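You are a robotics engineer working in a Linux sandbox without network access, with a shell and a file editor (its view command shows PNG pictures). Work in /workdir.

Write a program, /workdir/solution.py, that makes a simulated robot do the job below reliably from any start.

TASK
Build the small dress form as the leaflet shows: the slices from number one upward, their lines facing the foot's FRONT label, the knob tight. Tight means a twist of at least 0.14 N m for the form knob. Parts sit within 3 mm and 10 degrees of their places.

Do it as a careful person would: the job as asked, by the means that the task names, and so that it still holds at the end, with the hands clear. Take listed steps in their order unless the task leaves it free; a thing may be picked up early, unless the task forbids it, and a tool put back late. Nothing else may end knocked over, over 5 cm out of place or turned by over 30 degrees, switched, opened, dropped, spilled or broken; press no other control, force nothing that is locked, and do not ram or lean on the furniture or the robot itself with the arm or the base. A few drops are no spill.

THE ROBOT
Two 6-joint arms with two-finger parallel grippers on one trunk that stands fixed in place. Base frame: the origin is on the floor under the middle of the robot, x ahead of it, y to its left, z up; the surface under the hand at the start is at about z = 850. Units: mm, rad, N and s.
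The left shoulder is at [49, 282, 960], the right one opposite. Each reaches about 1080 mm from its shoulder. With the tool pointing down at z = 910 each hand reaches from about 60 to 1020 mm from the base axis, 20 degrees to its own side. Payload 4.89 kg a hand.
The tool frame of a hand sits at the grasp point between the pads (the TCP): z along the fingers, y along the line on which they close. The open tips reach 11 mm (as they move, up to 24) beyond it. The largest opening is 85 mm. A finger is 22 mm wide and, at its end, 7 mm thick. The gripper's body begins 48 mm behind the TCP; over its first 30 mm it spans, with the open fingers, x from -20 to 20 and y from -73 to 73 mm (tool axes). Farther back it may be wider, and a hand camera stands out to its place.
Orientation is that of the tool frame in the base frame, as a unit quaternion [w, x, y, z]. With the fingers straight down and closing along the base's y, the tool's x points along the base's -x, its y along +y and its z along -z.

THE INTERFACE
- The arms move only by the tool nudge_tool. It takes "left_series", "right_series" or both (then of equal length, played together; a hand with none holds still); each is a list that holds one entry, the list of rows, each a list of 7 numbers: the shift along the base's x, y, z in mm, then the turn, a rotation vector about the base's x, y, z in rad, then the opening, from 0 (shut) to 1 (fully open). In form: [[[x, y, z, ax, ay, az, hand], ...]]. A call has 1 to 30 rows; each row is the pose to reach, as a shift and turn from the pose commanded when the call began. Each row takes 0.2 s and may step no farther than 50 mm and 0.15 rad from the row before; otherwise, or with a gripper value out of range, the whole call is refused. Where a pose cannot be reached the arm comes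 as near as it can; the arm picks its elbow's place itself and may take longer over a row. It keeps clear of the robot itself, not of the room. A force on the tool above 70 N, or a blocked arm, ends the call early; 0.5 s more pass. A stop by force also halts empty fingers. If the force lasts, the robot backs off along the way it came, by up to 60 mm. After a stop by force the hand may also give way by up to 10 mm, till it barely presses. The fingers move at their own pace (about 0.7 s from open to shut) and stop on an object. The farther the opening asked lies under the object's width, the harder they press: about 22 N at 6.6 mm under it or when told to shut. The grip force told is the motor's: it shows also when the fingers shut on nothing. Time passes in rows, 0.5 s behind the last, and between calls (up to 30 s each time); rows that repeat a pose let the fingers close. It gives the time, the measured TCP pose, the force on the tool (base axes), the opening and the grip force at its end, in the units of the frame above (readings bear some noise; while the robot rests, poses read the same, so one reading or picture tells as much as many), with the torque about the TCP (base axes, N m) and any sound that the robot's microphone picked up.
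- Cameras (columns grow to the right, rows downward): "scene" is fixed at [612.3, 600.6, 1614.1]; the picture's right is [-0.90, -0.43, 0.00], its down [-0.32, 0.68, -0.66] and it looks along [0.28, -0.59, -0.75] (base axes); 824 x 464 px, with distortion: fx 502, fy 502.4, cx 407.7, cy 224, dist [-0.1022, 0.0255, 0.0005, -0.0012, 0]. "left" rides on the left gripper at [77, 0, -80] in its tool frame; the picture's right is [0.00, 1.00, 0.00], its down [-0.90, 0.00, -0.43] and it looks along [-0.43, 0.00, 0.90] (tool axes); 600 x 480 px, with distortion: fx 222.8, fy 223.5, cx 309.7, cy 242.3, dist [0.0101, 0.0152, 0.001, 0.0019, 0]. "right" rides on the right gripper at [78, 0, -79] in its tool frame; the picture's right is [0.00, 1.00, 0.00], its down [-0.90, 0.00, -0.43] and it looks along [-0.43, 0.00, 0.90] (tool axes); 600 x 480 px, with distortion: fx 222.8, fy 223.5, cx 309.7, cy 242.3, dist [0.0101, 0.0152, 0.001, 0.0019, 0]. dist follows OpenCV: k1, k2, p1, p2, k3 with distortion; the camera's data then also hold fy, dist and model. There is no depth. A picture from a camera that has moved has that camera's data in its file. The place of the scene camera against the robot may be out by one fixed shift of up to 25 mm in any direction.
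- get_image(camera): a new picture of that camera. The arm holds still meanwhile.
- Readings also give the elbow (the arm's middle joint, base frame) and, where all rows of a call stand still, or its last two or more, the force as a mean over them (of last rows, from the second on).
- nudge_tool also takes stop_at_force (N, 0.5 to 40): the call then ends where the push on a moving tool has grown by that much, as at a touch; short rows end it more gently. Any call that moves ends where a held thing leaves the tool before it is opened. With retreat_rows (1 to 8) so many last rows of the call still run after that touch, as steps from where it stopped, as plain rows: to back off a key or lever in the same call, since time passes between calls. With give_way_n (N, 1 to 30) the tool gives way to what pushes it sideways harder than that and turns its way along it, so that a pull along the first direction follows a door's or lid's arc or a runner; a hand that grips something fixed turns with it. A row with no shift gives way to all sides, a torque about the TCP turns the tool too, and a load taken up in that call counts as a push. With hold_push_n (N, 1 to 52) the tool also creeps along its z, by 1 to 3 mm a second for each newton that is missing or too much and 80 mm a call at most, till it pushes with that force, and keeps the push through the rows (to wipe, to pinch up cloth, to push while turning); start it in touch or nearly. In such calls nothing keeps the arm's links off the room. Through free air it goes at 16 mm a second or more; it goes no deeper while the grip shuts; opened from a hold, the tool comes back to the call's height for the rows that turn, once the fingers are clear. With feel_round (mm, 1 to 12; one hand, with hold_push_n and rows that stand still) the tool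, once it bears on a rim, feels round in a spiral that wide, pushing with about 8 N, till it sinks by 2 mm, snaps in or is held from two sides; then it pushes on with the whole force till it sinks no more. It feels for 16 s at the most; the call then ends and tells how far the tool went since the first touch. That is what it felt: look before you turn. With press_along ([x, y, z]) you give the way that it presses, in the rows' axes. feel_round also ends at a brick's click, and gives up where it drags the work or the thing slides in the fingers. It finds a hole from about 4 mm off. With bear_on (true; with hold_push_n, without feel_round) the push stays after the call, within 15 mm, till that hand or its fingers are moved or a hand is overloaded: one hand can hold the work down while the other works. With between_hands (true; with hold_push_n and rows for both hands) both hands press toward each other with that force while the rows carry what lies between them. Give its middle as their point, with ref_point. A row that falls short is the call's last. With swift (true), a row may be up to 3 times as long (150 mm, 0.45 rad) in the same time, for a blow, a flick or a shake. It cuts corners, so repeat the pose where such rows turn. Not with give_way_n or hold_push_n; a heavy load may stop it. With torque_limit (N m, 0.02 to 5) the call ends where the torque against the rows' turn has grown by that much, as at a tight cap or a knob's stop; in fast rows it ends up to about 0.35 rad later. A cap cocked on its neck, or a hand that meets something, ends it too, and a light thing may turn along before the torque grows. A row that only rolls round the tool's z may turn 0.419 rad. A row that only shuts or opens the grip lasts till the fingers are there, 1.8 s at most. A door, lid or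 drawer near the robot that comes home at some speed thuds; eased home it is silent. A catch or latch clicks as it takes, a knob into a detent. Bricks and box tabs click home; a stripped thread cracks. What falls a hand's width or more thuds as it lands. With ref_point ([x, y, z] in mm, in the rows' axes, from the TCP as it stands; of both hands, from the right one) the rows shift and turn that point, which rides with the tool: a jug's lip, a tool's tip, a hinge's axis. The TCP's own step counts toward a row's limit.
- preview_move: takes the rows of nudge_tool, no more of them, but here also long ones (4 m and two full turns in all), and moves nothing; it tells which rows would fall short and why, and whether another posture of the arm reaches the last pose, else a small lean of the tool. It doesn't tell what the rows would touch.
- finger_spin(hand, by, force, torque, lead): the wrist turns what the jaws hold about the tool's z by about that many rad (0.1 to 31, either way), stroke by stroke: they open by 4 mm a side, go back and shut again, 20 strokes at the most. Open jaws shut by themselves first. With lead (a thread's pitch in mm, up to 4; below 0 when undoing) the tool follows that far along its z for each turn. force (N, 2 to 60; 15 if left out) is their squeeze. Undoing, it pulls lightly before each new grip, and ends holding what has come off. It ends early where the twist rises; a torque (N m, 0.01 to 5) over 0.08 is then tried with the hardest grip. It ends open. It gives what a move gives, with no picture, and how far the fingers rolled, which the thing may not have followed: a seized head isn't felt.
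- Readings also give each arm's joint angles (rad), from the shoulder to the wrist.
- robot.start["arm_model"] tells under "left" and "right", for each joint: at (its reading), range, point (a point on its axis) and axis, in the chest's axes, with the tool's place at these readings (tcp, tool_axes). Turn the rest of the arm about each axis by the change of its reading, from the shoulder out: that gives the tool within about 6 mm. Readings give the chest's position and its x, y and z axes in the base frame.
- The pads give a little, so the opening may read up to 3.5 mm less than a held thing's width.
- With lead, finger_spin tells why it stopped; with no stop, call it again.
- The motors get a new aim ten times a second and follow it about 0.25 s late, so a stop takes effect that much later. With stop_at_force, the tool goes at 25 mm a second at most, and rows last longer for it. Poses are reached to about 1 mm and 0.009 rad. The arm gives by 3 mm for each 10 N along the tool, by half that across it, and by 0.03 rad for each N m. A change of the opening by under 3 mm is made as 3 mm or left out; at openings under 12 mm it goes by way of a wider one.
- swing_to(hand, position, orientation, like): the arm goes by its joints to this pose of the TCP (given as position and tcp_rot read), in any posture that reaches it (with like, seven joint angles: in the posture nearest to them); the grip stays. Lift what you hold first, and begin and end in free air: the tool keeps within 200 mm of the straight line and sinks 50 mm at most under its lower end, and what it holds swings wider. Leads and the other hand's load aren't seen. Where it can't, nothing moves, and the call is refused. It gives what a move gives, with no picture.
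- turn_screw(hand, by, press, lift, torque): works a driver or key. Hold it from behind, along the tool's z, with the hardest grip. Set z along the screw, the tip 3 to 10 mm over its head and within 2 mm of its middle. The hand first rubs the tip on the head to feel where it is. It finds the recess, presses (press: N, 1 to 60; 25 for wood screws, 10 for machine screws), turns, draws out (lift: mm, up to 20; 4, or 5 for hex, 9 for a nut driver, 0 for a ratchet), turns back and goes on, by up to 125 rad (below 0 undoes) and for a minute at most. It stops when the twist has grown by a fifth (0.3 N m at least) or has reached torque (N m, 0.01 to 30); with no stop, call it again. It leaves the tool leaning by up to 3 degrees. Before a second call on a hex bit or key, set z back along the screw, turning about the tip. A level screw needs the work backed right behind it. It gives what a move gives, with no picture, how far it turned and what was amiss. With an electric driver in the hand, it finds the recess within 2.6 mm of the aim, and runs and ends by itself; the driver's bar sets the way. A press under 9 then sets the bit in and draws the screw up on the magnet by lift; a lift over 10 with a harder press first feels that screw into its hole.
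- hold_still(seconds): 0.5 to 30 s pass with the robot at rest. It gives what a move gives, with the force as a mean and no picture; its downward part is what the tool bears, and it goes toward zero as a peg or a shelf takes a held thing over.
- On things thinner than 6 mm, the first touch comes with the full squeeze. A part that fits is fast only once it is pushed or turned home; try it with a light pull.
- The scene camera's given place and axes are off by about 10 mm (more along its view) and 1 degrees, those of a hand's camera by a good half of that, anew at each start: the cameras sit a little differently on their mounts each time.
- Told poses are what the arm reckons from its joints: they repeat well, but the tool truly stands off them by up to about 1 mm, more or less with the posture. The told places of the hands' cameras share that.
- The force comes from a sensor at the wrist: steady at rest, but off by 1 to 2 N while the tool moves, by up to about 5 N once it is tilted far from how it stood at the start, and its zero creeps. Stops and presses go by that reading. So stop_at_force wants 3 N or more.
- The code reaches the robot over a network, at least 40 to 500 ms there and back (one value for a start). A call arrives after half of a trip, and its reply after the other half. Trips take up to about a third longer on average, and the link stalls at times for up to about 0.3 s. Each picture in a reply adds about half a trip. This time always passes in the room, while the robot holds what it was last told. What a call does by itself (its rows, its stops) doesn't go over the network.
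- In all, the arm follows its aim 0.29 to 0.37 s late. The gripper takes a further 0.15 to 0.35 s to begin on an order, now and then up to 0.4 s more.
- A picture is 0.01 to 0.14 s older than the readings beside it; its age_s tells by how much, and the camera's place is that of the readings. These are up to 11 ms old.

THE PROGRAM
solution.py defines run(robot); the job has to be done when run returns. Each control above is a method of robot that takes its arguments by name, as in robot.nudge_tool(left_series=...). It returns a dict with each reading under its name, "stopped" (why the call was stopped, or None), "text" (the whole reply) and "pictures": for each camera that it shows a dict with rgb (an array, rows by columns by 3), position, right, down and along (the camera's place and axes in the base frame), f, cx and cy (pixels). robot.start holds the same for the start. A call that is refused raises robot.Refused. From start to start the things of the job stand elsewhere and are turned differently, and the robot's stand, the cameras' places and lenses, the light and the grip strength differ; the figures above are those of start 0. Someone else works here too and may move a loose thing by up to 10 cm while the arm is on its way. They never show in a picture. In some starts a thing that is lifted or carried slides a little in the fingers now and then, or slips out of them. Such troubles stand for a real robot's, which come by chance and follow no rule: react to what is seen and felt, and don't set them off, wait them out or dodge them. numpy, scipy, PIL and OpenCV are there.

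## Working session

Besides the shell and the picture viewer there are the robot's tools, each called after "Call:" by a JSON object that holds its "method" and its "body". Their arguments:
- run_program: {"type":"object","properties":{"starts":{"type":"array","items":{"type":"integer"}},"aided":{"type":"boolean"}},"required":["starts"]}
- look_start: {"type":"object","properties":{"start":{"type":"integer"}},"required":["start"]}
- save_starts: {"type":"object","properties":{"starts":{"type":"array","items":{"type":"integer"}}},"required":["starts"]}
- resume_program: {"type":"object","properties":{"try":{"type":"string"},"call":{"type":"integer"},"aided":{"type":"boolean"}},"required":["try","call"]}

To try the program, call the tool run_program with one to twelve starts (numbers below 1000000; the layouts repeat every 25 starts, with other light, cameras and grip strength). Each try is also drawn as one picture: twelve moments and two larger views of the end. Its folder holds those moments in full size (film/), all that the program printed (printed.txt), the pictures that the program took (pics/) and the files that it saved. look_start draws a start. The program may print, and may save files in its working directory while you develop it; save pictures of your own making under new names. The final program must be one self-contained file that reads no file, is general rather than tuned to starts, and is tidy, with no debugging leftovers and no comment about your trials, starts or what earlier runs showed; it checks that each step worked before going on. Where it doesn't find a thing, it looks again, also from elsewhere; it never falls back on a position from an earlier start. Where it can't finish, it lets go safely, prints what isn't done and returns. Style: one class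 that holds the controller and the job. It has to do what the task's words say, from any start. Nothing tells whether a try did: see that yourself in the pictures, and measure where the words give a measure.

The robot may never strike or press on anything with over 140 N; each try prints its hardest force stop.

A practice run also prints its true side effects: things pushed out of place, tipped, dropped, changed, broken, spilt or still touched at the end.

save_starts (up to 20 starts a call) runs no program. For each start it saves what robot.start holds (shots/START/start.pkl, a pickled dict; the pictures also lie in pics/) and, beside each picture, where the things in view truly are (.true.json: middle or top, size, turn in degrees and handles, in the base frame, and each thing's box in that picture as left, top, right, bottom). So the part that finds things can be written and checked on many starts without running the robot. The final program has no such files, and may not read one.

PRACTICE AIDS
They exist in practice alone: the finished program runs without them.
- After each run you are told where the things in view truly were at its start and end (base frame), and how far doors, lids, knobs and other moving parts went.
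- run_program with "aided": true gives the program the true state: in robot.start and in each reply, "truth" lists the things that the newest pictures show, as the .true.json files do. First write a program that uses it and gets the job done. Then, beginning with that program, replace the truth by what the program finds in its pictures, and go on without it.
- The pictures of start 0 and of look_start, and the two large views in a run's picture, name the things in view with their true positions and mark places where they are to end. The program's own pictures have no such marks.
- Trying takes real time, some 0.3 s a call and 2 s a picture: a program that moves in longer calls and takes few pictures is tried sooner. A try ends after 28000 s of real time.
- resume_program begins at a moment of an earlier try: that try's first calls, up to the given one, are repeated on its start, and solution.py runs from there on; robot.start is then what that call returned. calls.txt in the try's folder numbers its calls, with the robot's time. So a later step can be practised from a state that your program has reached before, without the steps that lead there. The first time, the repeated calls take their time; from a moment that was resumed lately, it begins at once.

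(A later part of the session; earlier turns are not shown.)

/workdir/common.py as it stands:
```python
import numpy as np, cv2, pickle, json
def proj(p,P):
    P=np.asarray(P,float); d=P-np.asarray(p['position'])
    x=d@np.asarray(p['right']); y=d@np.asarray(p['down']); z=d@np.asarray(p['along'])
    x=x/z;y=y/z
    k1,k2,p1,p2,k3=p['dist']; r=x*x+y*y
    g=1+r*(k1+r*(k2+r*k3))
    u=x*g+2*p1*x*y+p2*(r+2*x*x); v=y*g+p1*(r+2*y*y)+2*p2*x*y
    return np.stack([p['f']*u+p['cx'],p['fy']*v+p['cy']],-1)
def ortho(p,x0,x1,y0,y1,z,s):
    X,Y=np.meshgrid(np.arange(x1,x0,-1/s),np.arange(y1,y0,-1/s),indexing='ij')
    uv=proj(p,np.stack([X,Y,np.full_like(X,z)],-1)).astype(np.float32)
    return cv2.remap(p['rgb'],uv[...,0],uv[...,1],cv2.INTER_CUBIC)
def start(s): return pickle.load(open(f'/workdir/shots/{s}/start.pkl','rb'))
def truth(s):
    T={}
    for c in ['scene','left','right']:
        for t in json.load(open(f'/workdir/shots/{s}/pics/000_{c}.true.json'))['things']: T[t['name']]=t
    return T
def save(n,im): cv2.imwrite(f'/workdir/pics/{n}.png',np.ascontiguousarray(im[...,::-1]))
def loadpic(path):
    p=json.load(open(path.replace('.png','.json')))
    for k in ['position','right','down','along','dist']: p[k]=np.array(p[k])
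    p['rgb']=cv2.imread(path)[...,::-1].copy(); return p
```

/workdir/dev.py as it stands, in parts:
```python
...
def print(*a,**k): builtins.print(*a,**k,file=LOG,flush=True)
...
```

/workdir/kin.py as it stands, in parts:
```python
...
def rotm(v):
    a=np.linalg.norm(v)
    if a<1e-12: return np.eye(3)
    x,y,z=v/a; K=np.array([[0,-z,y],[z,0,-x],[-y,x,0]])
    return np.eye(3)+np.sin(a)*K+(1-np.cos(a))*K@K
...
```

Call:
{"method": "run_program", "body": {"starts": [0,4,6,11,12,14,16,19,23,24], "aided": true}}

```text
start 0: the program ran to its end; ended at 63 s after 39 calls; force stops 0; side effects: none; picture: runs/007_start0/film.png
truly, at the start (base frame, mm): form pole middle [729.0, -86.0, 875.0], turned 0.0 degrees; form stem middle [1005.0, 30.0, 860.0], turned -168.0 degrees; hem plate middle [692.0, 99.0, 864.0], turned -180.0 degrees; black cork slice middle [821.0, -338.0, 865.0], turned -90.0 degrees; purple cork slice middle [911.0, 178.0, 865.0], turned -90.0 degrees; blue cork slice middle [822.0, -454.0, 865.0], turned -90.0 degrees; teal cork slice middle [908.0, 277.0, 865.0], turned 22.0 degrees; green cork slice middle [819.0, -222.0, 865.0], turned -90.0 degrees; yellow cork slice middle [713.0, 182.0, 865.0], turned 175.0 degrees; orange cork slice middle [730.0, -454.0, 865.0], turned -90.0 degrees; red cork slice middle [730.0, 294.0, 865.0], turned -90.0 degrees; pink cork slice middle [903.0, -454.0, 865.0], turned -90.0 degrees; beige cork slice middle [817.0, 178.0, 865.0], turned -90.0 degrees; grey cork slice middle [733.0, -321.0, 865.0], turned -76.0 degrees; cream cork slice middle [821.0, 294.0, 865.0], turned -90.0 degrees; white cork slice middle [908.0, -338.0, 865.0], turned -90.0 degrees
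truly, at the end (base frame, mm): form pole middle [729.0, -86.0, 875.0], turned 0.0 degrees; form stem middle [1005.0, 30.0, 860.0], turned -168.0 degrees; hem plate middle [692.0, 99.0, 864.0], turned -180.0 degrees; black cork slice middle [821.0, -338.0, 865.0], turned -90.0 degrees; purple cork slice middle [911.0, 178.0, 865.0], turned -90.0 degrees; blue cork slice middle [822.0, -454.0, 865.0], turned -90.0 degrees; teal cork slice middle [908.0, 277.0, 865.0], turned 22.0 degrees; green cork slice middle [819.0, -222.0, 865.0], turned -90.0 degrees; yellow cork slice middle [713.0, 182.0, 865.0], turned 175.0 degrees; orange cork slice middle [730.0, -454.0, 865.0], turned -90.0 degrees; red cork slice middle [730.0, 294.0, 865.0], turned -90.0 degrees; pink cork slice middle [903.0, -454.0, 865.0], turned -90.0 degrees; beige cork slice middle [817.0, 178.0, 865.0], turned -90.0 degrees; grey cork slice middle [733.0, -321.0, 865.0], turned -76.0 degrees; cream cork slice middle [821.0, 294.0, 865.0], turned -90.0 degrees; white cork slice middle [908.0, -338.0, 865.0], turned -90.0 degrees

start 4: the program ran to its end; ended at 58 s after 39 calls; force stops 0; side effects: none; picture: runs/007_start4/film.png
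truly, at the start (base frame, mm): form pole middle [679.0, -36.0, 875.0], turned 0.0 degrees; form stem middle [893.0, 133.0, 869.0], turned 164.0 degrees; hem plate middle [669.0, 92.0, 864.0], turned -174.0 degrees; black cork slice middle [771.0, -288.0, 865.0], turned -90.0 degrees; purple cork slice middle [861.0, 228.0, 865.0], turned -90.0 degrees; blue cork slice middle [772.0, -404.0, 865.0], turned -90.0 degrees; teal cork slice middle [858.0, 344.0, 865.0], turned -90.0 degrees; green cork slice middle [769.0, -172.0, 865.0], turned -90.0 degrees; yellow cork slice middle [680.0, 228.0, 865.0], turned -90.0 degrees; orange cork slice middle [680.0, -404.0, 865.0], turned -90.0 degrees; red cork slice middle [693.0, 354.0, 865.0], turned 164.0 degrees; pink cork slice middle [853.0, -404.0, 865.0], turned -90.0 degrees; beige cork slice middle [767.0, 228.0, 865.0], turned -90.0 degrees; grey cork slice middle [682.0, -288.0, 865.0], turned -90.0 degrees; cream cork slice middle [771.0, 344.0, 865.0], turned -90.0 degrees; white cork slice middle [858.0, -288.0, 865.0], turned -90.0 degrees
truly, at the end (base frame, mm): form pole middle [679.0, -36.0, 875.0], turned 0.0 degrees; form stem middle [893.0, 133.0, 869.0], turned 164.0 degrees; hem plate middle [669.0, 92.0, 864.0], turned -174.0 degrees; black cork slice middle [771.0, -288.0, 865.0], turned -90.0 degrees; purple cork slice middle [861.0, 228.0, 865.0], turned -90.0 degrees; blue cork slice middle [772.0, -404.0, 865.0], turned -90.0 degrees; teal cork slice middle [858.0, 344.0, 865.0], turned -90.0 degrees; green cork slice middle [769.0, -172.0, 865.0], turned -90.0 degrees; yellow cork slice middle [680.0, 228.0, 865.0], turned -90.0 degrees; orange cork slice middle [680.0, -404.0, 865.0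], turned -90.0 degrees; red cork slice middle [693.0, 354.0, 865.0], turned 164.0 degrees; pink cork slice middle [853.0, -404.0, 865.0], turned -90.0 degrees; beige cork slice middle [767.0, 228.0, 865.0], turned -90.0 degrees; grey cork slice middle [682.0, -288.0, 865.0], turned -90.0 degrees; cream cork slice middle [771.0, 344.0, 865.0], turned -90.0 degrees; white cork slice middle [858.0, -288.0, 865.0], turned -90.0 degrees

start 6: the program ran to its end; ended at 64 s after 39 calls; force stops 0; side effects: none; picture: runs/007_start6/film.png
truly, at the start (base frame, mm): form pole middle [679.0, 64.0, 875.0], turned 0.0 degrees; form stem middle [932.0, 213.0, 860.0], turned 175.0 degrees; hem plate middle [667.0, 61.0, 864.0], turned -134.0 degrees; black cork slice middle [771.0, -188.0, 865.0], turned -90.0 degrees; purple cork slice middle [861.0, 328.0, 865.0], turned -90.0 degrees; blue cork slice middle [772.0, -304.0, 865.0], turned -90.0 degrees; teal cork slice middle [858.0, 444.0, 865.0], turned -90.0 degrees; green cork slice middle [769.0, -72.0, 865.0], turned -90.0 degrees; yellow cork slice middle [680.0, 328.0, 865.0], turned -90.0 degrees; orange cork slice middle [680.0, -304.0, 865.0], turned -90.0 degrees; red cork slice middle [668.0, 435.0, 865.0], turned -47.0 degrees; pink cork slice middle [853.0, -304.0, 865.0], turned -90.0 degrees; beige cork slice middle [767.0, 328.0, 865.0], turned -90.0 degrees; grey cork slice middle [682.0, -188.0, 865.0], turned -90.0 degrees; cream cork slice middle [769.0, 461.0, 865.0], turned 47.0 degrees; white cork slice middle [856.0, -218.0, 865.0], turned 139.0 degrees
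truly, at the end (base frame, mm): form pole middle [679.0, 64.0, 875.0], turned 0.0 degrees; form stem middle [932.0, 213.0, 860.0], turned 175.0 degrees; hem plate middle [667.0, 61.0, 864.0], turned -134.0 degrees; black cork slice middle [771.0, -188.0, 865.0], turned -90.0 degrees; purple cork slice middle [861.0, 328.0, 865.0], turned -90.0 degrees; blue cork slice middle [772.0, -304.0, 865.0], turned -90.0 degrees; teal cork slice middle [858.0, 444.0, 865.0], turned -90.0 degrees; green cork slice middle [769.0, -72.0, 865.0], turned -90.0 degrees; yellow cork slice middle [680.0, 328.0, 865.0], turned -90.0 degrees; orange cork slice middle [680.0, -304.0, 865.0], turned -90.0 degrees; red cork slice middle [668.0, 435.0, 865.0], turned -47.0 degrees; pink cork slice middle [853.0, -304.0, 865.0], turned -90.0 degrees; beige cork slice middle [767.0, 328.0, 865.0], turned -90.0 degrees; grey cork slice middle [682.0, -188.0, 865.0], turned -90.0 degrees; cream cork slice middle [769.0, 461.0, 865.0], turned 47.0 degrees; white cork slice middle [856.0, -218.0, 865.0], turned 139.0 degrees

start 11: the program ran to its end; ended at 69 s after 39 calls; force stops 0; side effects: none; picture: runs/007_start11/film.png
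truly, at the start (base frame, mm): form pole middle [679.0, -35.0, 875.0], turned 0.0 degrees; form stem middle [917.0, 97.0, 860.0], turned 165.0 degrees; hem plate middle [686.0, 405.0, 863.0], turned -83.0 degrees; black cork slice middle [771.0, -288.0, 865.0], turned -90.0 degrees; purple cork slice middle [861.0, 228.0, 865.0], turned -90.0 degrees; blue cork slice middle [772.0, -404.0, 865.0], turned -90.0 degrees; teal cork slice middle [858.0, 344.0, 865.0], turned -90.0 degrees; green cork slice middle [769.0, -172.0, 865.0], turned -90.0 degrees; yellow cork slice middle [680.0, 228.0, 865.0], turned -90.0 degrees; orange cork slice middle [680.0, -404.0, 865.0], turned -90.0 degrees; red cork slice middle [678.0, 322.0, 865.0], turned -2.0 degrees; pink cork slice middle [861.0, -389.0, 865.0], turned -132.0 degrees; beige cork slice middle [767.0, 228.0, 865.0], turned -90.0 degrees; grey cork slice middle [669.0, -274.0, 865.0], turned 75.0 degrees; cream cork slice middle [771.0, 344.0, 865.0], turned -90.0 degrees; white cork slice middle [859.0, -288.0, 865.0], turned -90.0 degrees
truly, at the end (base frame, mm): form pole middle [679.0, -35.0, 875.0], turned 0.0 degrees; form stem middle [917.0, 97.0, 860.0], turned 165.0 degrees; hem plate middle [686.0, 405.0, 863.0], turned -83.0 degrees; black cork slice middle [771.0, -288.0, 865.0], turned -90.0 degrees; purple cork slice middle [861.0, 228.0, 865.0], turned -90.0 degrees; blue cork slice middle [772.0, -404.0, 865.0], turned -90.0 degrees; teal cork slice middle [858.0, 344.0, 865.0], turned -90.0 degrees; green cork slice middle [769.0, -172.0, 865.0], turned -90.0 degrees; yellow cork slice middle [680.0, 228.0, 865.0], turned -90.0 degrees; orange cork slice middle [680.0, -404.0, 865.0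], turned -90.0 degrees; red cork slice middle [678.0, 322.0, 865.0], turned -2.0 degrees; pink cork slice middle [861.0, -389.0, 865.0], turned -132.0 degrees; beige cork slice middle [767.0, 228.0, 865.0], turned -90.0 degrees; grey cork slice middle [669.0, -274.0, 865.0], turned 75.0 degrees; cream cork slice middle [771.0, 344.0, 865.0], turned -90.0 degrees; white cork slice middle [859.0, -288.0, 865.0], turned -90.0 degrees

start 12: the program ran to its end; ended at 66 s after 39 calls; force stops 0; side effects: none; picture: runs/007_start12/film.png
truly, at the start (base frame, mm): form pole middle [729.0, -86.0, 875.0], turned 0.0 degrees; form stem middle [973.0, 142.0, 860.0], turned 51.0 degrees; hem plate middle [718.0, 51.0, 864.0], turned -28.0 degrees; black cork slice middle [821.0, -338.0, 865.0], turned -90.0 degrees; purple cork slice middle [894.0, 179.0, 865.0], turned 92.0 degrees; blue cork slice middle [822.0, -454.0, 865.0], turned -90.0 degrees; teal cork slice middle [908.0, 294.0, 865.0], turned -90.0 degrees; green cork slice middle [819.0, -222.0, 865.0], turned -90.0 degrees; yellow cork slice middle [730.0, 178.0, 865.0], turned -90.0 degrees; orange cork slice middle [746.0, -439.0, 865.0], turned -68.0 degrees; red cork slice middle [730.0, 294.0, 865.0], turned -90.0 degrees; pink cork slice middle [903.0, -454.0, 865.0], turned -90.0 degrees; beige cork slice middle [817.0, 178.0, 865.0], turned -90.0 degrees; grey cork slice middle [732.0, -338.0, 865.0], turned -90.0 degrees; cream cork slice middle [821.0, 294.0, 865.0], turned -90.0 degrees; white cork slice middle [900.0, -314.0, 865.0], turned 48.0 degrees
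truly, at the end (base frame, mm): form pole middle [729.0, -86.0, 875.0], turned 0.0 degrees; form stem middle [973.0, 142.0, 860.0], turned 51.0 degrees; hem plate middle [718.0, 51.0, 864.0], turned -28.0 degrees; black cork slice middle [821.0, -338.0, 865.0], turned -90.0 degrees; purple cork slice middle [894.0, 179.0, 865.0], turned 92.0 degrees; blue cork slice middle [822.0, -454.0, 865.0], turned -90.0 degrees; teal cork slice middle [908.0, 294.0, 865.0], turned -90.0 degrees; green cork slice middle [819.0, -222.0, 865.0], turned -90.0 degrees; yellow cork slice middle [730.0, 178.0, 865.0], turned -90.0 degrees; orange cork slice middle [746.0, -439.0, 865.0], turned -68.0 degrees; red cork slice middle [730.0, 294.0, 865.0], turned -90.0 degrees; pink cork slice middle [903.0, -454.0, 865.0], turned -90.0 degrees; beige cork slice middle [817.0, 178.0, 865.0], turned -90.0 degrees; grey cork slice middle [732.0, -338.0, 865.0], turned -90.0 degrees; cream cork slice middle [821.0, 294.0, 865.0], turned -90.0 degrees; white cork slice middle [900.0, -314.0, 865.0], turned 48.0 degrees

start 14: the program ran to its end; ended at 77 s after 39 calls; force stops 0; side effects: none; picture: runs/007_start14/film.png
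truly, at the start (base frame, mm): form pole middle [729.0, -36.0, 875.0], turned 0.0 degrees; form stem middle [976.0, 93.0, 864.0], turned -92.0 degrees; hem plate middle [810.0, 88.0, 864.0], turned -144.0 degrees; black cork slice middle [821.0, -288.0, 865.0], turned -90.0 degrees; purple cork slice middle [911.0, 228.0, 865.0], turned -90.0 degrees; blue cork slice middle [822.0, -404.0, 865.0], turned -90.0 degrees; teal cork slice middle [904.0, 359.0, 865.0], turned -130.0 degrees; green cork slice middle [819.0, -172.0, 865.0], turned -90.0 degrees; yellow cork slice middle [730.0, 228.0, 865.0], turned -90.0 degrees; orange cork slice middle [730.0, -404.0, 865.0], turned -90.0 degrees; red cork slice middle [747.0, 354.0, 865.0], turned 10.0 degrees; pink cork slice middle [903.0, -404.0, 865.0], turned -90.0 degrees; beige cork slice middle [817.0, 228.0, 865.0], turned -90.0 degrees; grey cork slice middle [732.0, -288.0, 865.0], turned -90.0 degrees; cream cork slice middle [821.0, 344.0, 865.0], turned -90.0 degrees; white cork slice middle [908.0, -288.0, 865.0], turned -90.0 degrees
truly, at the end (base frame, mm): form pole middle [729.0, -36.0, 875.0], turned 0.0 degrees; form stem middle [976.0, 93.0, 864.0], turned -92.0 degrees; hem plate middle [810.0, 88.0, 864.0], turned -144.0 degrees; black cork slice middle [821.0, -288.0, 865.0], turned -90.0 degrees; purple cork slice middle [911.0, 228.0, 865.0], turned -90.0 degrees; blue cork slice middle [822.0, -404.0, 865.0], turned -90.0 degrees; teal cork slice middle [904.0, 359.0, 865.0], turned -130.0 degrees; green cork slice middle [819.0, -172.0, 865.0], turned -90.0 degrees; yellow cork slice middle [730.0, 228.0, 865.0], turned -90.0 degrees; orange cork slice middle [730.0, -404.0, 865.0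], turned -90.0 degrees; red cork slice middle [747.0, 354.0, 865.0], turned 10.0 degrees; pink cork slice middle [903.0, -404.0, 865.0], turned -90.0 degrees; beige cork slice middle [817.0, 228.0, 865.0], turned -90.0 degrees; grey cork slice middle [732.0, -288.0, 865.0], turned -90.0 degrees; cream cork slice middle [821.0, 344.0, 865.0], turned -90.0 degrees; white cork slice middle [908.0, -288.0, 865.0], turned -90.0 degrees

start 16: the program ran to its end; ended at 62 s after 39 calls; force stops 0; side effects: none; picture: runs/007_start16/film.png
truly, at the start (base frame, mm): form pole middle [679.0, 64.0, 875.0], turned 0.0 degrees; form stem middle [951.0, 77.0, 860.0], turned 112.0 degrees; hem plate middle [770.0, 212.0, 864.0], turned -90.0 degrees; black cork slice middle [771.0, -188.0, 865.0], turned -90.0 degrees; purple cork slice middle [861.0, 328.0, 865.0], turned -90.0 degrees; blue cork slice middle [772.0, -304.0, 865.0], turned -90.0 degrees; teal cork slice middle [858.0, 444.0, 865.0], turned -90.0 degrees; green cork slice middle [754.0, -76.0, 865.0], turned 111.0 degrees; yellow cork slice middle [680.0, 328.0, 865.0], turned -90.0 degrees; orange cork slice middle [688.0, -283.0, 865.0], turned -38.0 degrees; red cork slice middle [680.0, 444.0, 865.0], turned -90.0 degrees; pink cork slice middle [853.0, -304.0, 865.0], turned -90.0 degrees; beige cork slice middle [767.0, 328.0, 865.0], turned -90.0 degrees; grey cork slice middle [682.0, -188.0, 865.0], turned -90.0 degrees; cream cork slice middle [767.0, 426.0, 865.0], turned -32.0 degrees; white cork slice middle [858.0, -208.0, 865.0], turned 106.0 degrees
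truly, at the end (base frame, mm): form pole middle [679.0, 64.0, 875.0], turned 0.0 degrees; form stem middle [951.0, 77.0, 860.0], turned 112.0 degrees; hem plate middle [770.0, 212.0, 864.0], turned -90.0 degrees; black cork slice middle [771.0, -188.0, 865.0], turned -90.0 degrees; purple cork slice middle [861.0, 328.0, 865.0], turned -90.0 degrees; blue cork slice middle [772.0, -304.0, 865.0], turned -90.0 degrees; teal cork slice middle [858.0, 444.0, 865.0], turned -90.0 degrees; green cork slice middle [754.0, -76.0, 865.0], turned 111.0 degrees; yellow cork slice middle [680.0, 328.0, 865.0], turned -90.0 degrees; orange cork slice middle [688.0, -283.0, 865.0], turned -38.0 degrees; red cork slice middle [680.0, 444.0, 865.0], turned -90.0 degrees; pink cork slice middle [853.0, -304.0, 865.0], turned -90.0 degrees; beige cork slice middle [767.0, 328.0, 865.0], turned -90.0 degrees; grey cork slice middle [682.0, -188.0, 865.0], turned -90.0 degrees; cream cork slice middle [767.0, 426.0, 865.0], turned -32.0 degrees; white cork slice middle [858.0, -208.0, 865.0], turned 106.0 degrees

start 19: the program ran to its end; ended at 62 s after 39 calls; force stops 0; side effects: none; picture: runs/007_start19/film.png
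truly, at the start (base frame, mm): form pole middle [729.0, 14.0, 875.0], turned 0.0 degrees; form stem middle [908.0, 190.0, 869.0], turned -90.0 degrees; hem plate middle [812.0, 197.0, 864.0], turned 70.0 degrees; black cork slice middle [821.0, -238.0, 865.0], turned -90.0 degrees; purple cork slice middle [897.0, 290.0, 865.0], turned 88.0 degrees; blue cork slice middle [822.0, -354.0, 865.0], turned -90.0 degrees; teal cork slice middle [908.0, 394.0, 865.0], turned -90.0 degrees; green cork slice middle [827.0, -140.0, 865.0], turned 70.0 degrees; yellow cork slice middle [730.0, 278.0, 865.0], turned -90.0 degrees; orange cork slice middle [730.0, -354.0, 865.0], turned -90.0 degrees; red cork slice middle [741.0, 397.0, 865.0], turned -130.0 degrees; pink cork slice middle [903.0, -354.0, 865.0], turned -90.0 degrees; beige cork slice middle [814.0, 302.0, 865.0], turned -177.0 degrees; grey cork slice middle [732.0, -238.0, 865.0], turned -90.0 degrees; cream cork slice middle [821.0, 394.0, 865.0], turned -90.0 degrees; white cork slice middle [916.0, -250.0, 865.0], turned 176.0 degrees
truly, at the end (base frame, mm): form pole middle [729.0, 14.0, 875.0], turned 0.0 degrees; form stem middle [908.0, 190.0, 869.0], turned -90.0 degrees; hem plate middle [812.0, 197.0, 864.0], turned 70.0 degrees; black cork slice middle [821.0, -238.0, 865.0], turned -90.0 degrees; purple cork slice middle [897.0, 290.0, 865.0], turned 88.0 degrees; blue cork slice middle [822.0, -354.0, 865.0], turned -90.0 degrees; teal cork slice middle [908.0, 394.0, 865.0], turned -90.0 degrees; green cork slice middle [827.0, -140.0, 865.0], turned 70.0 degrees; yellow cork slice middle [730.0, 278.0, 865.0], turned -90.0 degrees; orange cork slice middle [730.0, -354.0, 865.0],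 turned -90.0 degrees; red cork slice middle [741.0, 397.0, 865.0], turned -130.0 degrees; pink cork slice middle [903.0, -354.0, 865.0], turned -90.0 degrees; beige cork slice middle [814.0, 302.0, 865.0], turned -177.0 degrees; grey cork slice middle [732.0, -238.0, 865.0], turned -90.0 degrees; cream cork slice middle [821.0, 394.0, 865.0], turned -90.0 degrees; white cork slice middle [916.0, -250.0, 865.0], turned 176.0 degrees

start 23: the program ran to its end; ended at 64 s after 39 calls; force stops 0; side effects: none; picture: runs/007_start23/film.png
truly, at the start (base frame, mm): form pole middle [679.0, -185.0, 875.0], turned 0.0 degrees; form stem middle [956.0, 28.0, 860.0], turned -29.0 degrees; hem plate middle [671.0, 3.0, 864.0], turned -7.0 degrees; black cork slice middle [771.0, -438.0, 865.0], turned -90.0 degrees; purple cork slice middle [861.0, 78.0, 865.0], turned -90.0 degrees; blue cork slice middle [772.0, -554.0, 865.0], turned -90.0 degrees; teal cork slice middle [876.0, 205.0, 865.0], turned 81.0 degrees; green cork slice middle [769.0, -322.0, 865.0], turned -90.0 degrees; yellow cork slice middle [680.0, 78.0, 865.0], turned -90.0 degrees; orange cork slice middle [680.0, -554.0, 865.0], turned -90.0 degrees; red cork slice middle [682.0, 209.0, 865.0], turned -141.0 degrees; pink cork slice middle [853.0, -554.0, 865.0], turned -90.0 degrees; beige cork slice middle [767.0, 78.0, 865.0], turned -90.0 degrees; grey cork slice middle [682.0, -438.0, 865.0], turned -90.0 degrees; cream cork slice middle [783.0, 217.0, 865.0], turned -103.0 degrees; white cork slice middle [859.0, -438.0, 865.0], turned -90.0 degrees
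truly, at the end (base frame, mm): form pole middle [679.0, -185.0, 875.0], turned 0.0 degrees; form stem middle [956.0, 28.0, 860.0], turned -29.0 degrees; hem plate middle [671.0, 3.0, 864.0], turned -7.0 degrees; black cork slice middle [771.0, -438.0, 865.0], turned -90.0 degrees; purple cork slice middle [861.0, 78.0, 865.0], turned -90.0 degrees; blue cork slice middle [772.0, -554.0, 865.0], turned -90.0 degrees; teal cork slice middle [876.0, 205.0, 865.0], turned 81.0 degrees; green cork slice middle [769.0, -322.0, 865.0], turned -90.0 degrees; yellow cork slice middle [680.0, 78.0, 865.0], turned -90.0 degrees; orange cork slice middle [680.0, -554.0, 865.0], turned -90.0 degrees; red cork slice middle [682.0, 209.0, 865.0], turned -141.0 degrees; pink cork slice middle [853.0, -554.0, 865.0], turned -90.0 degrees; beige cork slice middle [767.0, 78.0, 865.0], turned -90.0 degrees; grey cork slice middle [682.0, -438.0, 865.0], turned -90.0 degrees; cream cork slice middle [783.0, 217.0, 865.0], turned -103.0 degrees; white cork slice middle [859.0, -438.0, 865.0], turned -90.0 degrees

start 24: the program ran to its end; ended at 57 s after 39 calls; force stops 0; side effects: none; picture: runs/007_start24/film.png
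truly, at the start (base frame, mm): form pole middle [679.0, 15.0, 875.0], turned 0.0 degrees; form stem middle [947.0, 47.0, 860.0], turned 67.0 degrees; hem plate middle [741.0, 180.0, 864.0], turned -153.0 degrees; black cork slice middle [771.0, -238.0, 865.0], turned -90.0 degrees; purple cork slice middle [860.0, 278.0, 865.0], turned -90.0 degrees; blue cork slice middle [772.0, -354.0, 865.0], turned -90.0 degrees; teal cork slice middle [858.0, 394.0, 865.0], turned -90.0 degrees; green cork slice middle [787.0, -137.0, 865.0], turned -53.0 degrees; yellow cork slice middle [680.0, 278.0, 865.0], turned -90.0 degrees; orange cork slice middle [680.0, -354.0, 865.0], turned -90.0 degrees; red cork slice middle [680.0, 394.0, 865.0], turned -90.0 degrees; pink cork slice middle [853.0, -354.0, 865.0], turned -90.0 degrees; beige cork slice middle [767.0, 278.0, 865.0], turned -90.0 degrees; grey cork slice middle [682.0, -238.0, 865.0], turned -90.0 degrees; cream cork slice middle [771.0, 394.0, 865.0], turned -90.0 degrees; white cork slice middle [871.0, -230.0, 865.0], turned 68.0 degrees
truly, at the end (base frame, mm): form pole middle [679.0, 15.0, 875.0], turned 0.0 degrees; form stem middle [947.0, 47.0, 860.0], turned 67.0 degrees; hem plate middle [741.0, 180.0, 864.0], turned -153.0 degrees; black cork slice middle [771.0, -238.0, 865.0], turned -90.0 degrees; purple cork slice middle [860.0, 278.0, 865.0], turned -90.0 degrees; blue cork slice middle [772.0, -354.0, 865.0], turned -90.0 degrees; teal cork slice middle [858.0, 394.0, 865.0], turned -90.0 degrees; green cork slice middle [787.0, -137.0, 865.0], turned -53.0 degrees; yellow cork slice middle [680.0, 278.0, 865.0], turned -90.0 degrees; orange cork slice middle [680.0, -354.0, 865.0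], turned -90.0 degrees; red cork slice middle [680.0, 394.0, 865.0], turned -90.0 degrees; pink cork slice middle [853.0, -354.0, 865.0], turned -90.0 degrees; beige cork slice middle [767.0, 278.0, 865.0], turned -90.0 degrees; grey cork slice middle [682.0, -238.0, 865.0], turned -90.0 degrees; cream cork slice middle [771.0, 394.0, 865.0], turned -90.0 degrees; white cork slice middle [871.0, -230.0, 865.0], turned 68.0 degrees
```

```bash
ls /workdir/runs
```

```text
002_start1
004_start1
005_start1
006_start1
007_start0
007_start11
007_start12
007_start14
007_start16
007_start19
007_start23
007_start24
007_start4
007_start6
```

```bash
cd /workdir; cat > geo.py <<'E'
from common import *; from kin import *
from scipy.optimize import least_squares
from scipy.ndimage import gaussian_filter1d
import glob
def fix(p,c):
    q=dict(p); R=np.array([p['right'],p['down'],p['along']]); U,_,V=np.linalg.svd(R); R=U@V
    q['position']=p['position']+R.T@c[3:6]; R=rotm(c[:3])@R; q['right'],q['down'],q['along']=R
    if len(c)>6: q['f']=p['f']*(1+c[6]); q['fy']=p['fy']*(1+c[6]); q['cx']=p['cx']+c[7]; q['cy']=p['cy']+c[8]
    return q
def samp(p,P):
    uv=proj(p,P).astype(np.float32)
    if 'f32' not in p: p['f32']=p['rgb'].astype(np.float32)
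    return cv2.remap(p['f32'],uv[...,0],uv[...,1],cv2.INTER_CUBIC,borderMode=cv2.BORDER_REPLICATE)
def visible(p,P,m=12):
    u,v=proj(p,P); return (P-p['position'])@p['along']>30 and m<u<600-m and m<v<480-m and (v<275 or (abs(u-310)<60 and v<400))
def rect(a,b):
    t=np.linspace(-1,1,7)
    P=[];N=[]
    for s in (1,-1):
        P+=[(s*a,x*(b-1.5)) for x in t]; N+=[(s,0)]*7
        P+=[(x*(a-1.5),s*b) for x in t]; N+=[(0,s)]*7
    return np.array(P),np.array(N,float)
def r2(a): return np.array([[np.cos(a),-np.sin(a)],[np.sin(a),np.cos(a)]])
def hole(p,c,yaw,z,rng=9,size=(6.3,4.3)):
    g=np.arange(-rng-10,rng+10.1,0.5); X,Y=np.meshgrid(g,g,indexing='ij')
    Q=np.stack([X,Y],-1)@r2(yaw).T+c
    im=np.log(samp(p,np.dstack([Q,np.full_like(X,z)])).max(2).clip(0,255)+8)
    a=cv2.blur(im,(17,25)); b=cv2.blur(im,(27,35)); ring=(b*27*35-a*17*25)/(27*35-17*25)
    sc=(ring-a)[20:-20,20:-20]; i,j=np.unravel_index(sc.argmax(),sc.shape); c=Q[i+20,j+20]
    x=np.array([*c,yaw,*size])
    for it in range(4):
        P,N=rect(x[3],x[4]); R=r2(x[2]); s=np.arange(-2.5,2.51,0.1)
        W=(P[:,None]+s[None,:,None]*N[:,None])@R.T+x[:2]
        pr=samp(p,np.dstack([W,np.full(W.shape[:2],z)])).sum(2)
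        gr=gaussian_filter1d(pr,4,axis=1,order=1); k=gr[:,1:-1].argmax(1)+1; ii=np.arange(len(k))
        d=s[k]+0.1*0.5*(gr[ii,k-1]-gr[ii,k+1])/np.minimum(gr[ii,k-1]-2*gr[ii,k]+gr[ii,k+1],-1e-6)
        J=np.column_stack([N@R.T,P[:,0]*N[:,1]-P[:,1]*N[:,0],abs(N[:,0]),abs(N[:,1])])
        r=least_squares(lambda e:J@e-d,np.zeros(5),loss='cauchy',f_scale=0.2); x+=r.x
    return x,np.median(abs(r.fun)),sc.max()
def load(s):
    d=pickle.load(open(sorted(glob.glob(f'/workdir/runs/00[67]_start{s}/recs.pkl'))[0],'rb')); return d['recs'],truth(s)
def calib(s,h,intr=False,verbose=True):
    recs,T=load(s); V=[r['pic'] for r in recs if r['h']==h]
    L={n:np.array([*t['centre'][:2],t['centre'][2]+t['size'][2]/2+(0.5 if 'slice' in n else 0),np.radians(t['yaw'])]) for n,t in T.items() if n!='form pole' and t['tilt']==0}
    pc=T['form pole']['centre']; L['foot']=np.array([pc[0]+128,pc[1],903,np.pi/2])
    c=np.zeros(9 if intr else 6)
    for rnd in range(3):
        obs=[];S=[]
        for k,v in enumerate(V):
            p=fix(v,c)
            for n,l in L.items():
                d=l[:3]-p['position']
                if not visible(p,l[:3]) or np.linalg.norm(d)>400 or -d[2]/np.linalg.norm(d)<0.6: continue
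                x,e,sc=hole(p,l[:2],l[3],l[2],[12,5,3][rnd])
                if e<0.15 and sc>0.15 and abs(x[3]-6.3)<1 and abs(x[4]-4.3)<1: obs.append((k,n,proj(p,[x[0],x[1],l[2]]))); S.append((n,*x,np.linalg.norm(d)))
        names=sorted({o[1] for o in obs})
        def res(x):
            P=[fix(v,x[:len(c)]) for v in V]; X=x[len(c):].reshape(-1,3)
            return np.r_[np.concatenate([proj(P[k],X[names.index(n)])-uv for k,n,uv in obs]),0.02*(X-np.array([L[n][:3] for n in names])).ravel()]
        r=least_squares(res,np.r_[c,np.concatenate([L[n][:3] for n in names])],loss='cauchy',f_scale=0.5,x_scale='jac')
        c=r.x[:len(c)]
        for n,X in zip(names,r.x[len(c):].reshape(-1,3)): L[n][:3]=X
    if verbose:
        print(s,h,len(obs),'rot',np.degrees(c[:3]).round(2),'t',c[3:].round(3),'med px',np.median(abs(r.fun[:2*len(obs)])).round(2),'hole',np.median([q[4:6] for q in S if q[-1]<220],0).round(2))
    L={n:L[n] for n in names if sum(o[1]==n for o in obs)>=3}
    return c,L,[fix(v,c) for v in V],T
if __name__=='__main__':
    np.set_printoptions(suppress=True,linewidth=200)
    out={}
    for s in [1,16,19,0,24]:
        for h in ['left','right']:
            calib(s,h,True)
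            c,L,V,T=out[s,h]=calib(s,h)
            print('     ',' '.join('%s(%.1f,%.1f,%.1f)'%(n[:5],*(l[:2]-T.get(n,T['form pole'])['centre'][:2]),l[2]) for n,l in L.items()))
    pickle.dump({k:(v[0],v[1]) for k,v in out.items()},open('cal.pkl','wb'))
E
time python3 geo.py
```

```text
1 left 44 rot [-0.03  0.03 -0.37] t [ 0.071  2.9    8.876  0.001 -0.518 -0.542] med px 0.08 hole [6.27 4.26]
1 left 44 rot [ 0.06 -0.01 -0.38] t [0.335 3.013 8.999] med px 0.09 hole [6.27 4.26]
      beige(2.5,0.7,870.7) cream(-1.4,0.8,870.6) foot(125.3,7.3,892.1) form (-0.9,0.9,868.3) hem p(-0.4,0.8,867.9) purpl(-3.5,0.6,870.6) red c(1.6,0.5,871.4) yello(1.6,0.9,871.0)
1 right 40 rot [ 0.21 -0.64 -0.48] t [-1.052 -1.353 -3.146 -0.004 -0.602  0.308] med px 0.07 hole [6.38 4.37]
1 right 40 rot [ 0.09 -0.7  -0.5 ] t [-0.769 -1.185 -3.849] med px 0.1 hole [6.38 4.37]
      black(-0.3,-1.4,872.5) blue (-1.4,-1.3,873.0) foot(126.7,4.5,893.8) green(1.8,-0.3,872.4) grey (0.7,-1.4,872.9) white(0.6,-1.5,873.0)
16 left 42 rot [-0.46 -0.46  0.24] t [-0.244 -0.267  3.601 -0.002 -0.121 -0.748] med px 0.08 hole [6.32 4.32]
16 left 42 rot [-0.38 -0.49  0.25] t [-0.244  0.04   3.245] med px 0.09 hole [6.32 4.31]
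      beige(2.1,0.5,871.5) cream(-1.8,-0.5,871.5) foot(125.3,5.9,891.5) hem p(-1.0,0.5,868.5) purpl(-4.0,0.4,871.5) yello(1.3,0.5,871.4)
16 right 45 rot [-0.38 -0.2   0.63] t [ 3.962  1.263 -9.071 -0.    -0.073 -0.351] med px 0.07 hole [6.39 4.39]
16 right 45 rot [-0.33 -0.2   0.62] t [ 4.     1.406 -9.207] med px 0.07 hole [6.39 4.39]
      black(-0.3,-0.8,872.7) blue (-1.6,-0.9,872.9) foot(126.8,5.0,894.4) green(-0.2,-0.5,872.6) grey (0.6,-0.6,872.8) orang(1.5,0.6,873.6) pink (4.8,-0.6,873.8) white(0.7,-1.0,872.9)
19 left 48 rot [ 0.07 -0.07 -0.35] t [ 0.422  0.733  5.6    0.    -0.574 -0.695] med px 0.07 hole [6.38 4.38]
19 left 48 rot [ 0.24 -0.17 -0.35] t [0.527 0.772 5.283] med px 0.08 hole [6.4  4.39]
      beige(0.2,-2.5,871.3) cream(-0.7,0.7,870.9) foot(126.1,6.7,892.6) form (0.2,0.6,878.3) hem p(0.2,0.6,868.5) purpl(3.2,0.5,871.4) red c(2.1,-0.1,870.5) yello(2.1,0.5,870.9)
19 right 41 rot [-0.06 -0.13 -0.03] t [-3.46  -1.792  3.717  0.004 -0.48   0.257] med px 0.08 hole [6.36 4.36]
19 right 41 rot [-0.06 -0.21 -0.04] t [-3.378 -2.026  4.348] med px 0.09 hole [6.36 4.36]
      black(-1.3,-1.0,872.4) blue (-2.4,-1.1,872.6) green(-1.3,-1.1,872.4) grey (-0.3,-1.1,872.8) orang(1.7,-1.1,872.5) white(-0.3,-1.1,872.4)
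0 left 40 rot [ 0.02  0.11 -0.16] t [-5.571 -2.985 -2.01   0.001 -0.205 -0.462] med px 0.05 hole [6.39 4.38]
0 left 43 rot [ 0.12  0.11 -0.16] t [-5.435 -2.972 -1.977] med px 0.08 hole [6.38 4.37]
      beige(2.5,-0.8,872.0) cream(-1.4,-0.7,871.7) foot(125.3,5.6,893.4) hem p(-0.4,-0.8,868.8) purpl(-3.5,-0.9,872.0) red c(1.5,-0.7,871.7) teal (-0.9,-1.3,872.5) yello(-0.5,-2.8,871.6)
0 right 36 rot [-0.98  0.35  0.27] t [-7.401  8.559  0.108  0.001 -0.507 -0.286] med px 0.07 hole [6.14 4.14]
0 right 36 rot [-0.95  0.29  0.26] t [-7.226  8.661  0.188] med px 0.07 hole [6.14 4.14]
      black(-0.3,-0.1,872.5) blue (-1.3,-0.1,872.8) green(1.8,0.1,872.4) grey (0.8,-0.1,872.8) white(0.7,-0.1,872.8)
24 left 42 rot [-0.14 -0.1   0.44] t [ 0.71  -3.872  7.012 -0.002 -0.002 -0.618] med px 0.06 hole [6.3  4.29]
24 left 40 rot [-0.07 -0.15  0.45] t [ 0.586 -3.601  6.498] med px 0.05 hole [6.3  4.28]
      beige(3.5,1.2,871.4) cream(-0.5,1.7,870.8) foot(126.7,6.3,892.4) hem p(0.6,1.2,868.3) purpl(-1.6,1.3,871.6) red c(2.4,1.2,871.4) yello(2.5,1.2,871.3)
24 right 39 rot [-0.24 -0.33  0.2 ] t [-1.856  9.423  4.398  0.003 -0.087 -0.586] med px 0.09 hole [6.13 4.09]
24 right 40 rot [-0.14 -0.36  0.2 ] t [-1.899  9.564  4.815] med px 0.09 hole [6.12 4.09]
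      black(-1.2,-0.2,872.0) blue (-2.2,-0.4,871.9) foot(125.3,4.0,894.1) green(0.7,-0.4,872.4) grey (-0.2,-0.3,872.4) pink (6.1,-1.5,869.5) white(-0.2,-1.2,872.3)
real	0m42.406s
user	0m41.499s
sys	0m0.293s
```

```bash
cd /workdir; cat > geo2.py <<'E'
from geo import *
import collections
np.set_printoptions(suppress=True,linewidth=200,precision=2)
pts=collections.defaultdict(list); bot=collections.defaultdict(list); crops={}
cal={}
for s in [1,16,19,6,12,23,14,11,4,0,24]:
  for h in ['left','right']:
    c,L,V,T=calib(s,h,verbose=False); cal[s,h]=(c,L)
    if s not in (1,16,19,6,23,14): continue
    for n,l in L.items():
        if n=='foot': continue
        a,b=np.array(T[n]['size'][:2])/2
        if 'stem' in n: a=b=11
        yaw=l[3]
        for p in V:
            d=l[:3]-p['position']
            if np.linalg.norm(d)>260 or not visible(p,l[:3],50): continue
            x,e,sc=hole(p,l[:2],yaw,l[2],2)
            if e>0.1: continue
            t=np.radians(np.arange(0,360,5)); U=np.stack([np.cos(t),np.sin(t)],1)
            r0=(abs(U[:,0]/a)**2.4+abs(U[:,1]/b)**2.4)**(-1/2.4); ss=np.arange(-7,7,0.1)
            W=((r0[:,None]+ss)[...,None]*U[:,None])@r2(yaw).T+x[:2]; W=np.dstack([W,np.full(W.shape[:2],l[2])])
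            gr=np.linalg.norm(gaussian_filter1d(samp(p,W),4,axis=1,order=1),axis=2); k=gr.argmax(1)
            for i in range(len(t)):
                w=W[i,k[i]]; nn=U[i]/np.array([a,b])**2; nn=r2(yaw)@nn/np.linalg.norm(nn); v=w-p['position']
                if visible(p,w) and nn@v[:2]/-v[2]>0.15: pts[n].append((r0[i]+ss[k[i]])*U[i])
            sc=np.linalg.norm(d)+100*np.hypot(*d[:2])/-d[2]
            if n not in crops or sc<crops[n][0]:
                X,Y=np.meshgrid(np.arange(-55,55,0.3),np.arange(40,-40,-0.3)); W=np.stack([X,Y],-1)@r2(yaw).T+x[:2]
                crops[n]=(sc,samp(p,np.dstack([W,np.full_like(X,l[2])])).clip(0,255).astype(np.uint8))
pickle.dump(cal,open('cal.pkl','wb'))
ims=[]
for n,P in pts.items():
    P=np.array(P); a,b=np.array(truth(1)[n]['size'][:2])/2
    def res(x):
        q=P-[0,x[3]]; r=np.hypot(*q.T); e=np.where(q[:,1]>0,x[2],x[2])
        return r*(1-(abs(q[:,0]/x[0])**e+abs(q[:,1]/x[1])**e)**(-1/e))
    def res2(x):
        q=P; r=np.hypot(*q.T); bb=np.where(q[:,1]>0,x[1],x[3]);e=x[2]
        return r*(1-(abs(q[:,0]/x[0])**e+abs(q[:,1]/bb)**e)**(-1/e))
    r=least_squares(res,[a,b,2.4,0],loss='cauchy',f_scale=0.3); r_=least_squares(res2,[a,b,2.4,b],loss='cauchy',f_scale=0.3)
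    print(n,len(P),2*a,2*b,r.x,np.median(abs(r.fun)).round(2),r_.x,np.median(abs(r_.fun)).round(2))
    im=crops[n][1].copy()
    for q in P[::2]: cv2.circle(im,(int((q[0]+55)/0.3),int((40-q[1])/0.3)),0,(255,0,0) if 'red' not in n else (0,0,255))
    ims.append(im)
ims+=[ims[0]*0]*(-len(ims)%5)
save('a',np.vstack([np.hstack(ims[i:i+5]) for i in range(0,len(ims),5)]))
E
sed -i "s/    if len(c)>6:/    q['cx']=p['cx']-0.5; q['cy']=p['cy']-0.5\n    if len(c)>6:/" geo.py; time python3 geo2.py
```

```text
beige cork slice 1431 78.0 56.0 [38.46 27.3   2.49 -2.62] 0.36 [38.44 24.51  2.45 30.32] 0.27
cream cork slice 580 90.0 42.0 [44.22 20.51  2.45  0.84] 0.22 [44.23 21.37  2.48 19.46] 0.22
form stem 271 27.0 27.0 [12.49 12.95  2.   -0.39] 0.19 [12.5  12.56  1.97 13.62] 0.2
hem plate 704 80.0 50.0 [39.26 24.37  2.45 -0.04] 0.17 [39.26 24.32  2.45 24.42] 0.18
purple cork slice 844 87.0 57.0 [42.7  27.81  2.33  2.26] 0.18 [42.86 30.05  2.41 25.23] 0.14
red cork slice 293 70.0 48.0 [34.33 23.15  2.4  -2.01] 0.23 [34.31 20.85  2.43 25.27] 0.13
yellow cork slice 743 62.0 41.0 [30.38 20.43  2.4  -0.84] 0.18 [30.42 18.49  2.46 21.24] 0.17
black cork slice 1413 84.0 54.0 [41.46 26.79  2.4   0.66] 0.16 [41.46 27.46  2.44 25.81] 0.15
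blue cork slice 682 84.0 55.0 [41.23 27.63  2.39  1.29] 0.23 [41.17 28.96  2.43 25.88] 0.17
green cork slice 1074 68.0 44.0 [33.16 21.49  2.44 -0.97] 0.2 [33.16 20.43  2.44 22.59] 0.18
grey cork slice 668 84.0 50.0 [41.3  25.    2.36  0.18] 0.49 [41.29 25.3   2.35 24.82] 0.48
white cork slice 843 66.0 35.0 [32.37 16.95  2.48  0.55] 0.23 [32.35 17.58  2.46 16.37] 0.24
orange cork slice 286 65.0 43.0 [31.8  21.72  2.35 -1.28] 0.17 [31.78 19.87  2.42 23.  ] 0.12
pink cork slice 74 75.0 56.0 [41.65 24.    5.53  4.72] 0.17 [41.65 28.72  5.81 19.88] 0.16
teal cork slice 37 77.0 50.0 [37.5  24.32  2.46  0.07] 0.07 [37.49 24.65  2.45 24.26] 0.08/workdir/geo2.py:40: RuntimeWarning: divide by zero encountered in power
  return r*(1-(abs(q[:,0]/x[0])**e+abs(q[:,1]/bb)**e)**(-1/e))

real	0m46.328s
user	0m45.716s
sys	0m0.318s
```

View /workdir/pics/a.png

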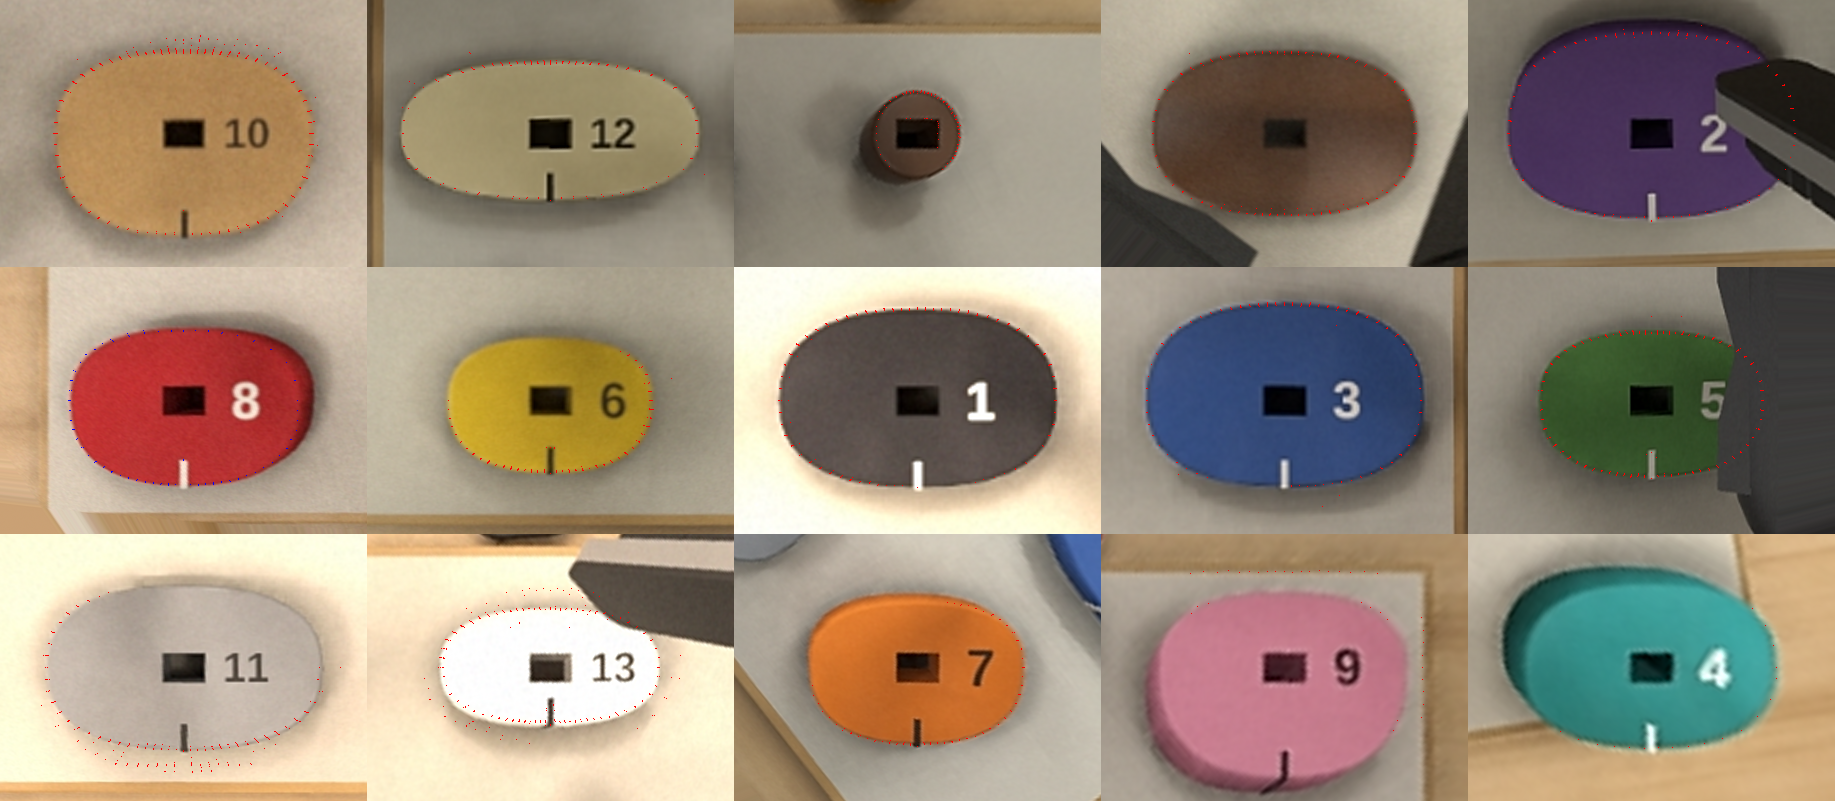

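```bash
cd /workdir; cat > geo3.py <<'E'
from geo import *
cal=pickle.load(open('cal.pkl','rb')); c=cal[1,'right'][0]
def P(n,run='005_start1'): return fix(loadpic(f'runs/{run}/pics/{n}_right.png'),c)
def plane(p,o,u,v,w,h,s,step=5,g=0.7):
    U,Vv=np.meshgrid(np.arange(-w,w,1/s),np.arange(h,-h,-1/s))
    im=samp(p,np.array(o)+U[...,None]*np.array(u)+Vv[...,None]*np.array(v)).clip(0,255); im=(255*(im/255)**g).astype(np.uint8); ov=im.copy()
    for a in range(-200,201,step):
        col=(255,0,0) if a==0 else (0,200,255) if a%(2*step)==0 else (0,255,0)
        cv2.line(ov,(int((a+w)*s),0),(int((a+w)*s),3000),col); cv2.line(ov,(0,int((h-a)*s)),(3000,int((h-a)*s)),col)
    return cv2.resize(cv2.addWeighted(im,0.65,ov,0.35,0),(450,450))
def side(p,o,w,step=5):
    d=np.array(o)-p['position']; u=np.array([d[1],-d[0],0]); u/=np.linalg.norm(u); print('elev',np.degrees(np.arctan2(-d[2],np.hypot(*d[:2]))).round(0))
    return plane(p,o,u,[0,0,1],w,w,225/w,step)
X,Y=[0,-1,0],[1,0,0]
recs,T=load(1); R=[fix(r['pic'],c) for r in recs if r['h']=='right']
a=[plane(P('003'),[855.7,-81.5,893.8],X,Y,25,25,9),plane(P('003'),[855.7,-81.5,869],X,Y,60,60,3.75,10),side(P('008'),[855.7,-81.5,879],60,10),
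plane(P('012'),[729,-208,879.5],X,Y,20,20,11.25),plane(P('016'),[729,40,879.5],X,Y,20,20,11.25),plane(R[0],[729,-81,871],X,Y,150,150,1.5,10),
side(P('025'),[960,-211,860],25),plane(R[5],[960,-211,866],X,Y,25,25,9),plane(R[1],[960,-211,866],X,Y,25,25,9),
side(P('014'),[916,-252,869],25),plane(R[3],[916,-252,879],X,Y,25,25,9),side(P('019'),[925,87,863],25)]
save('a',np.vstack([np.hstack(a[i:i+4]) for i in (0,4,8)]))
E
python3 geo3.py
```

```text
elev 28.0
elev 38.0
elev 14.0
elev 14.0
```

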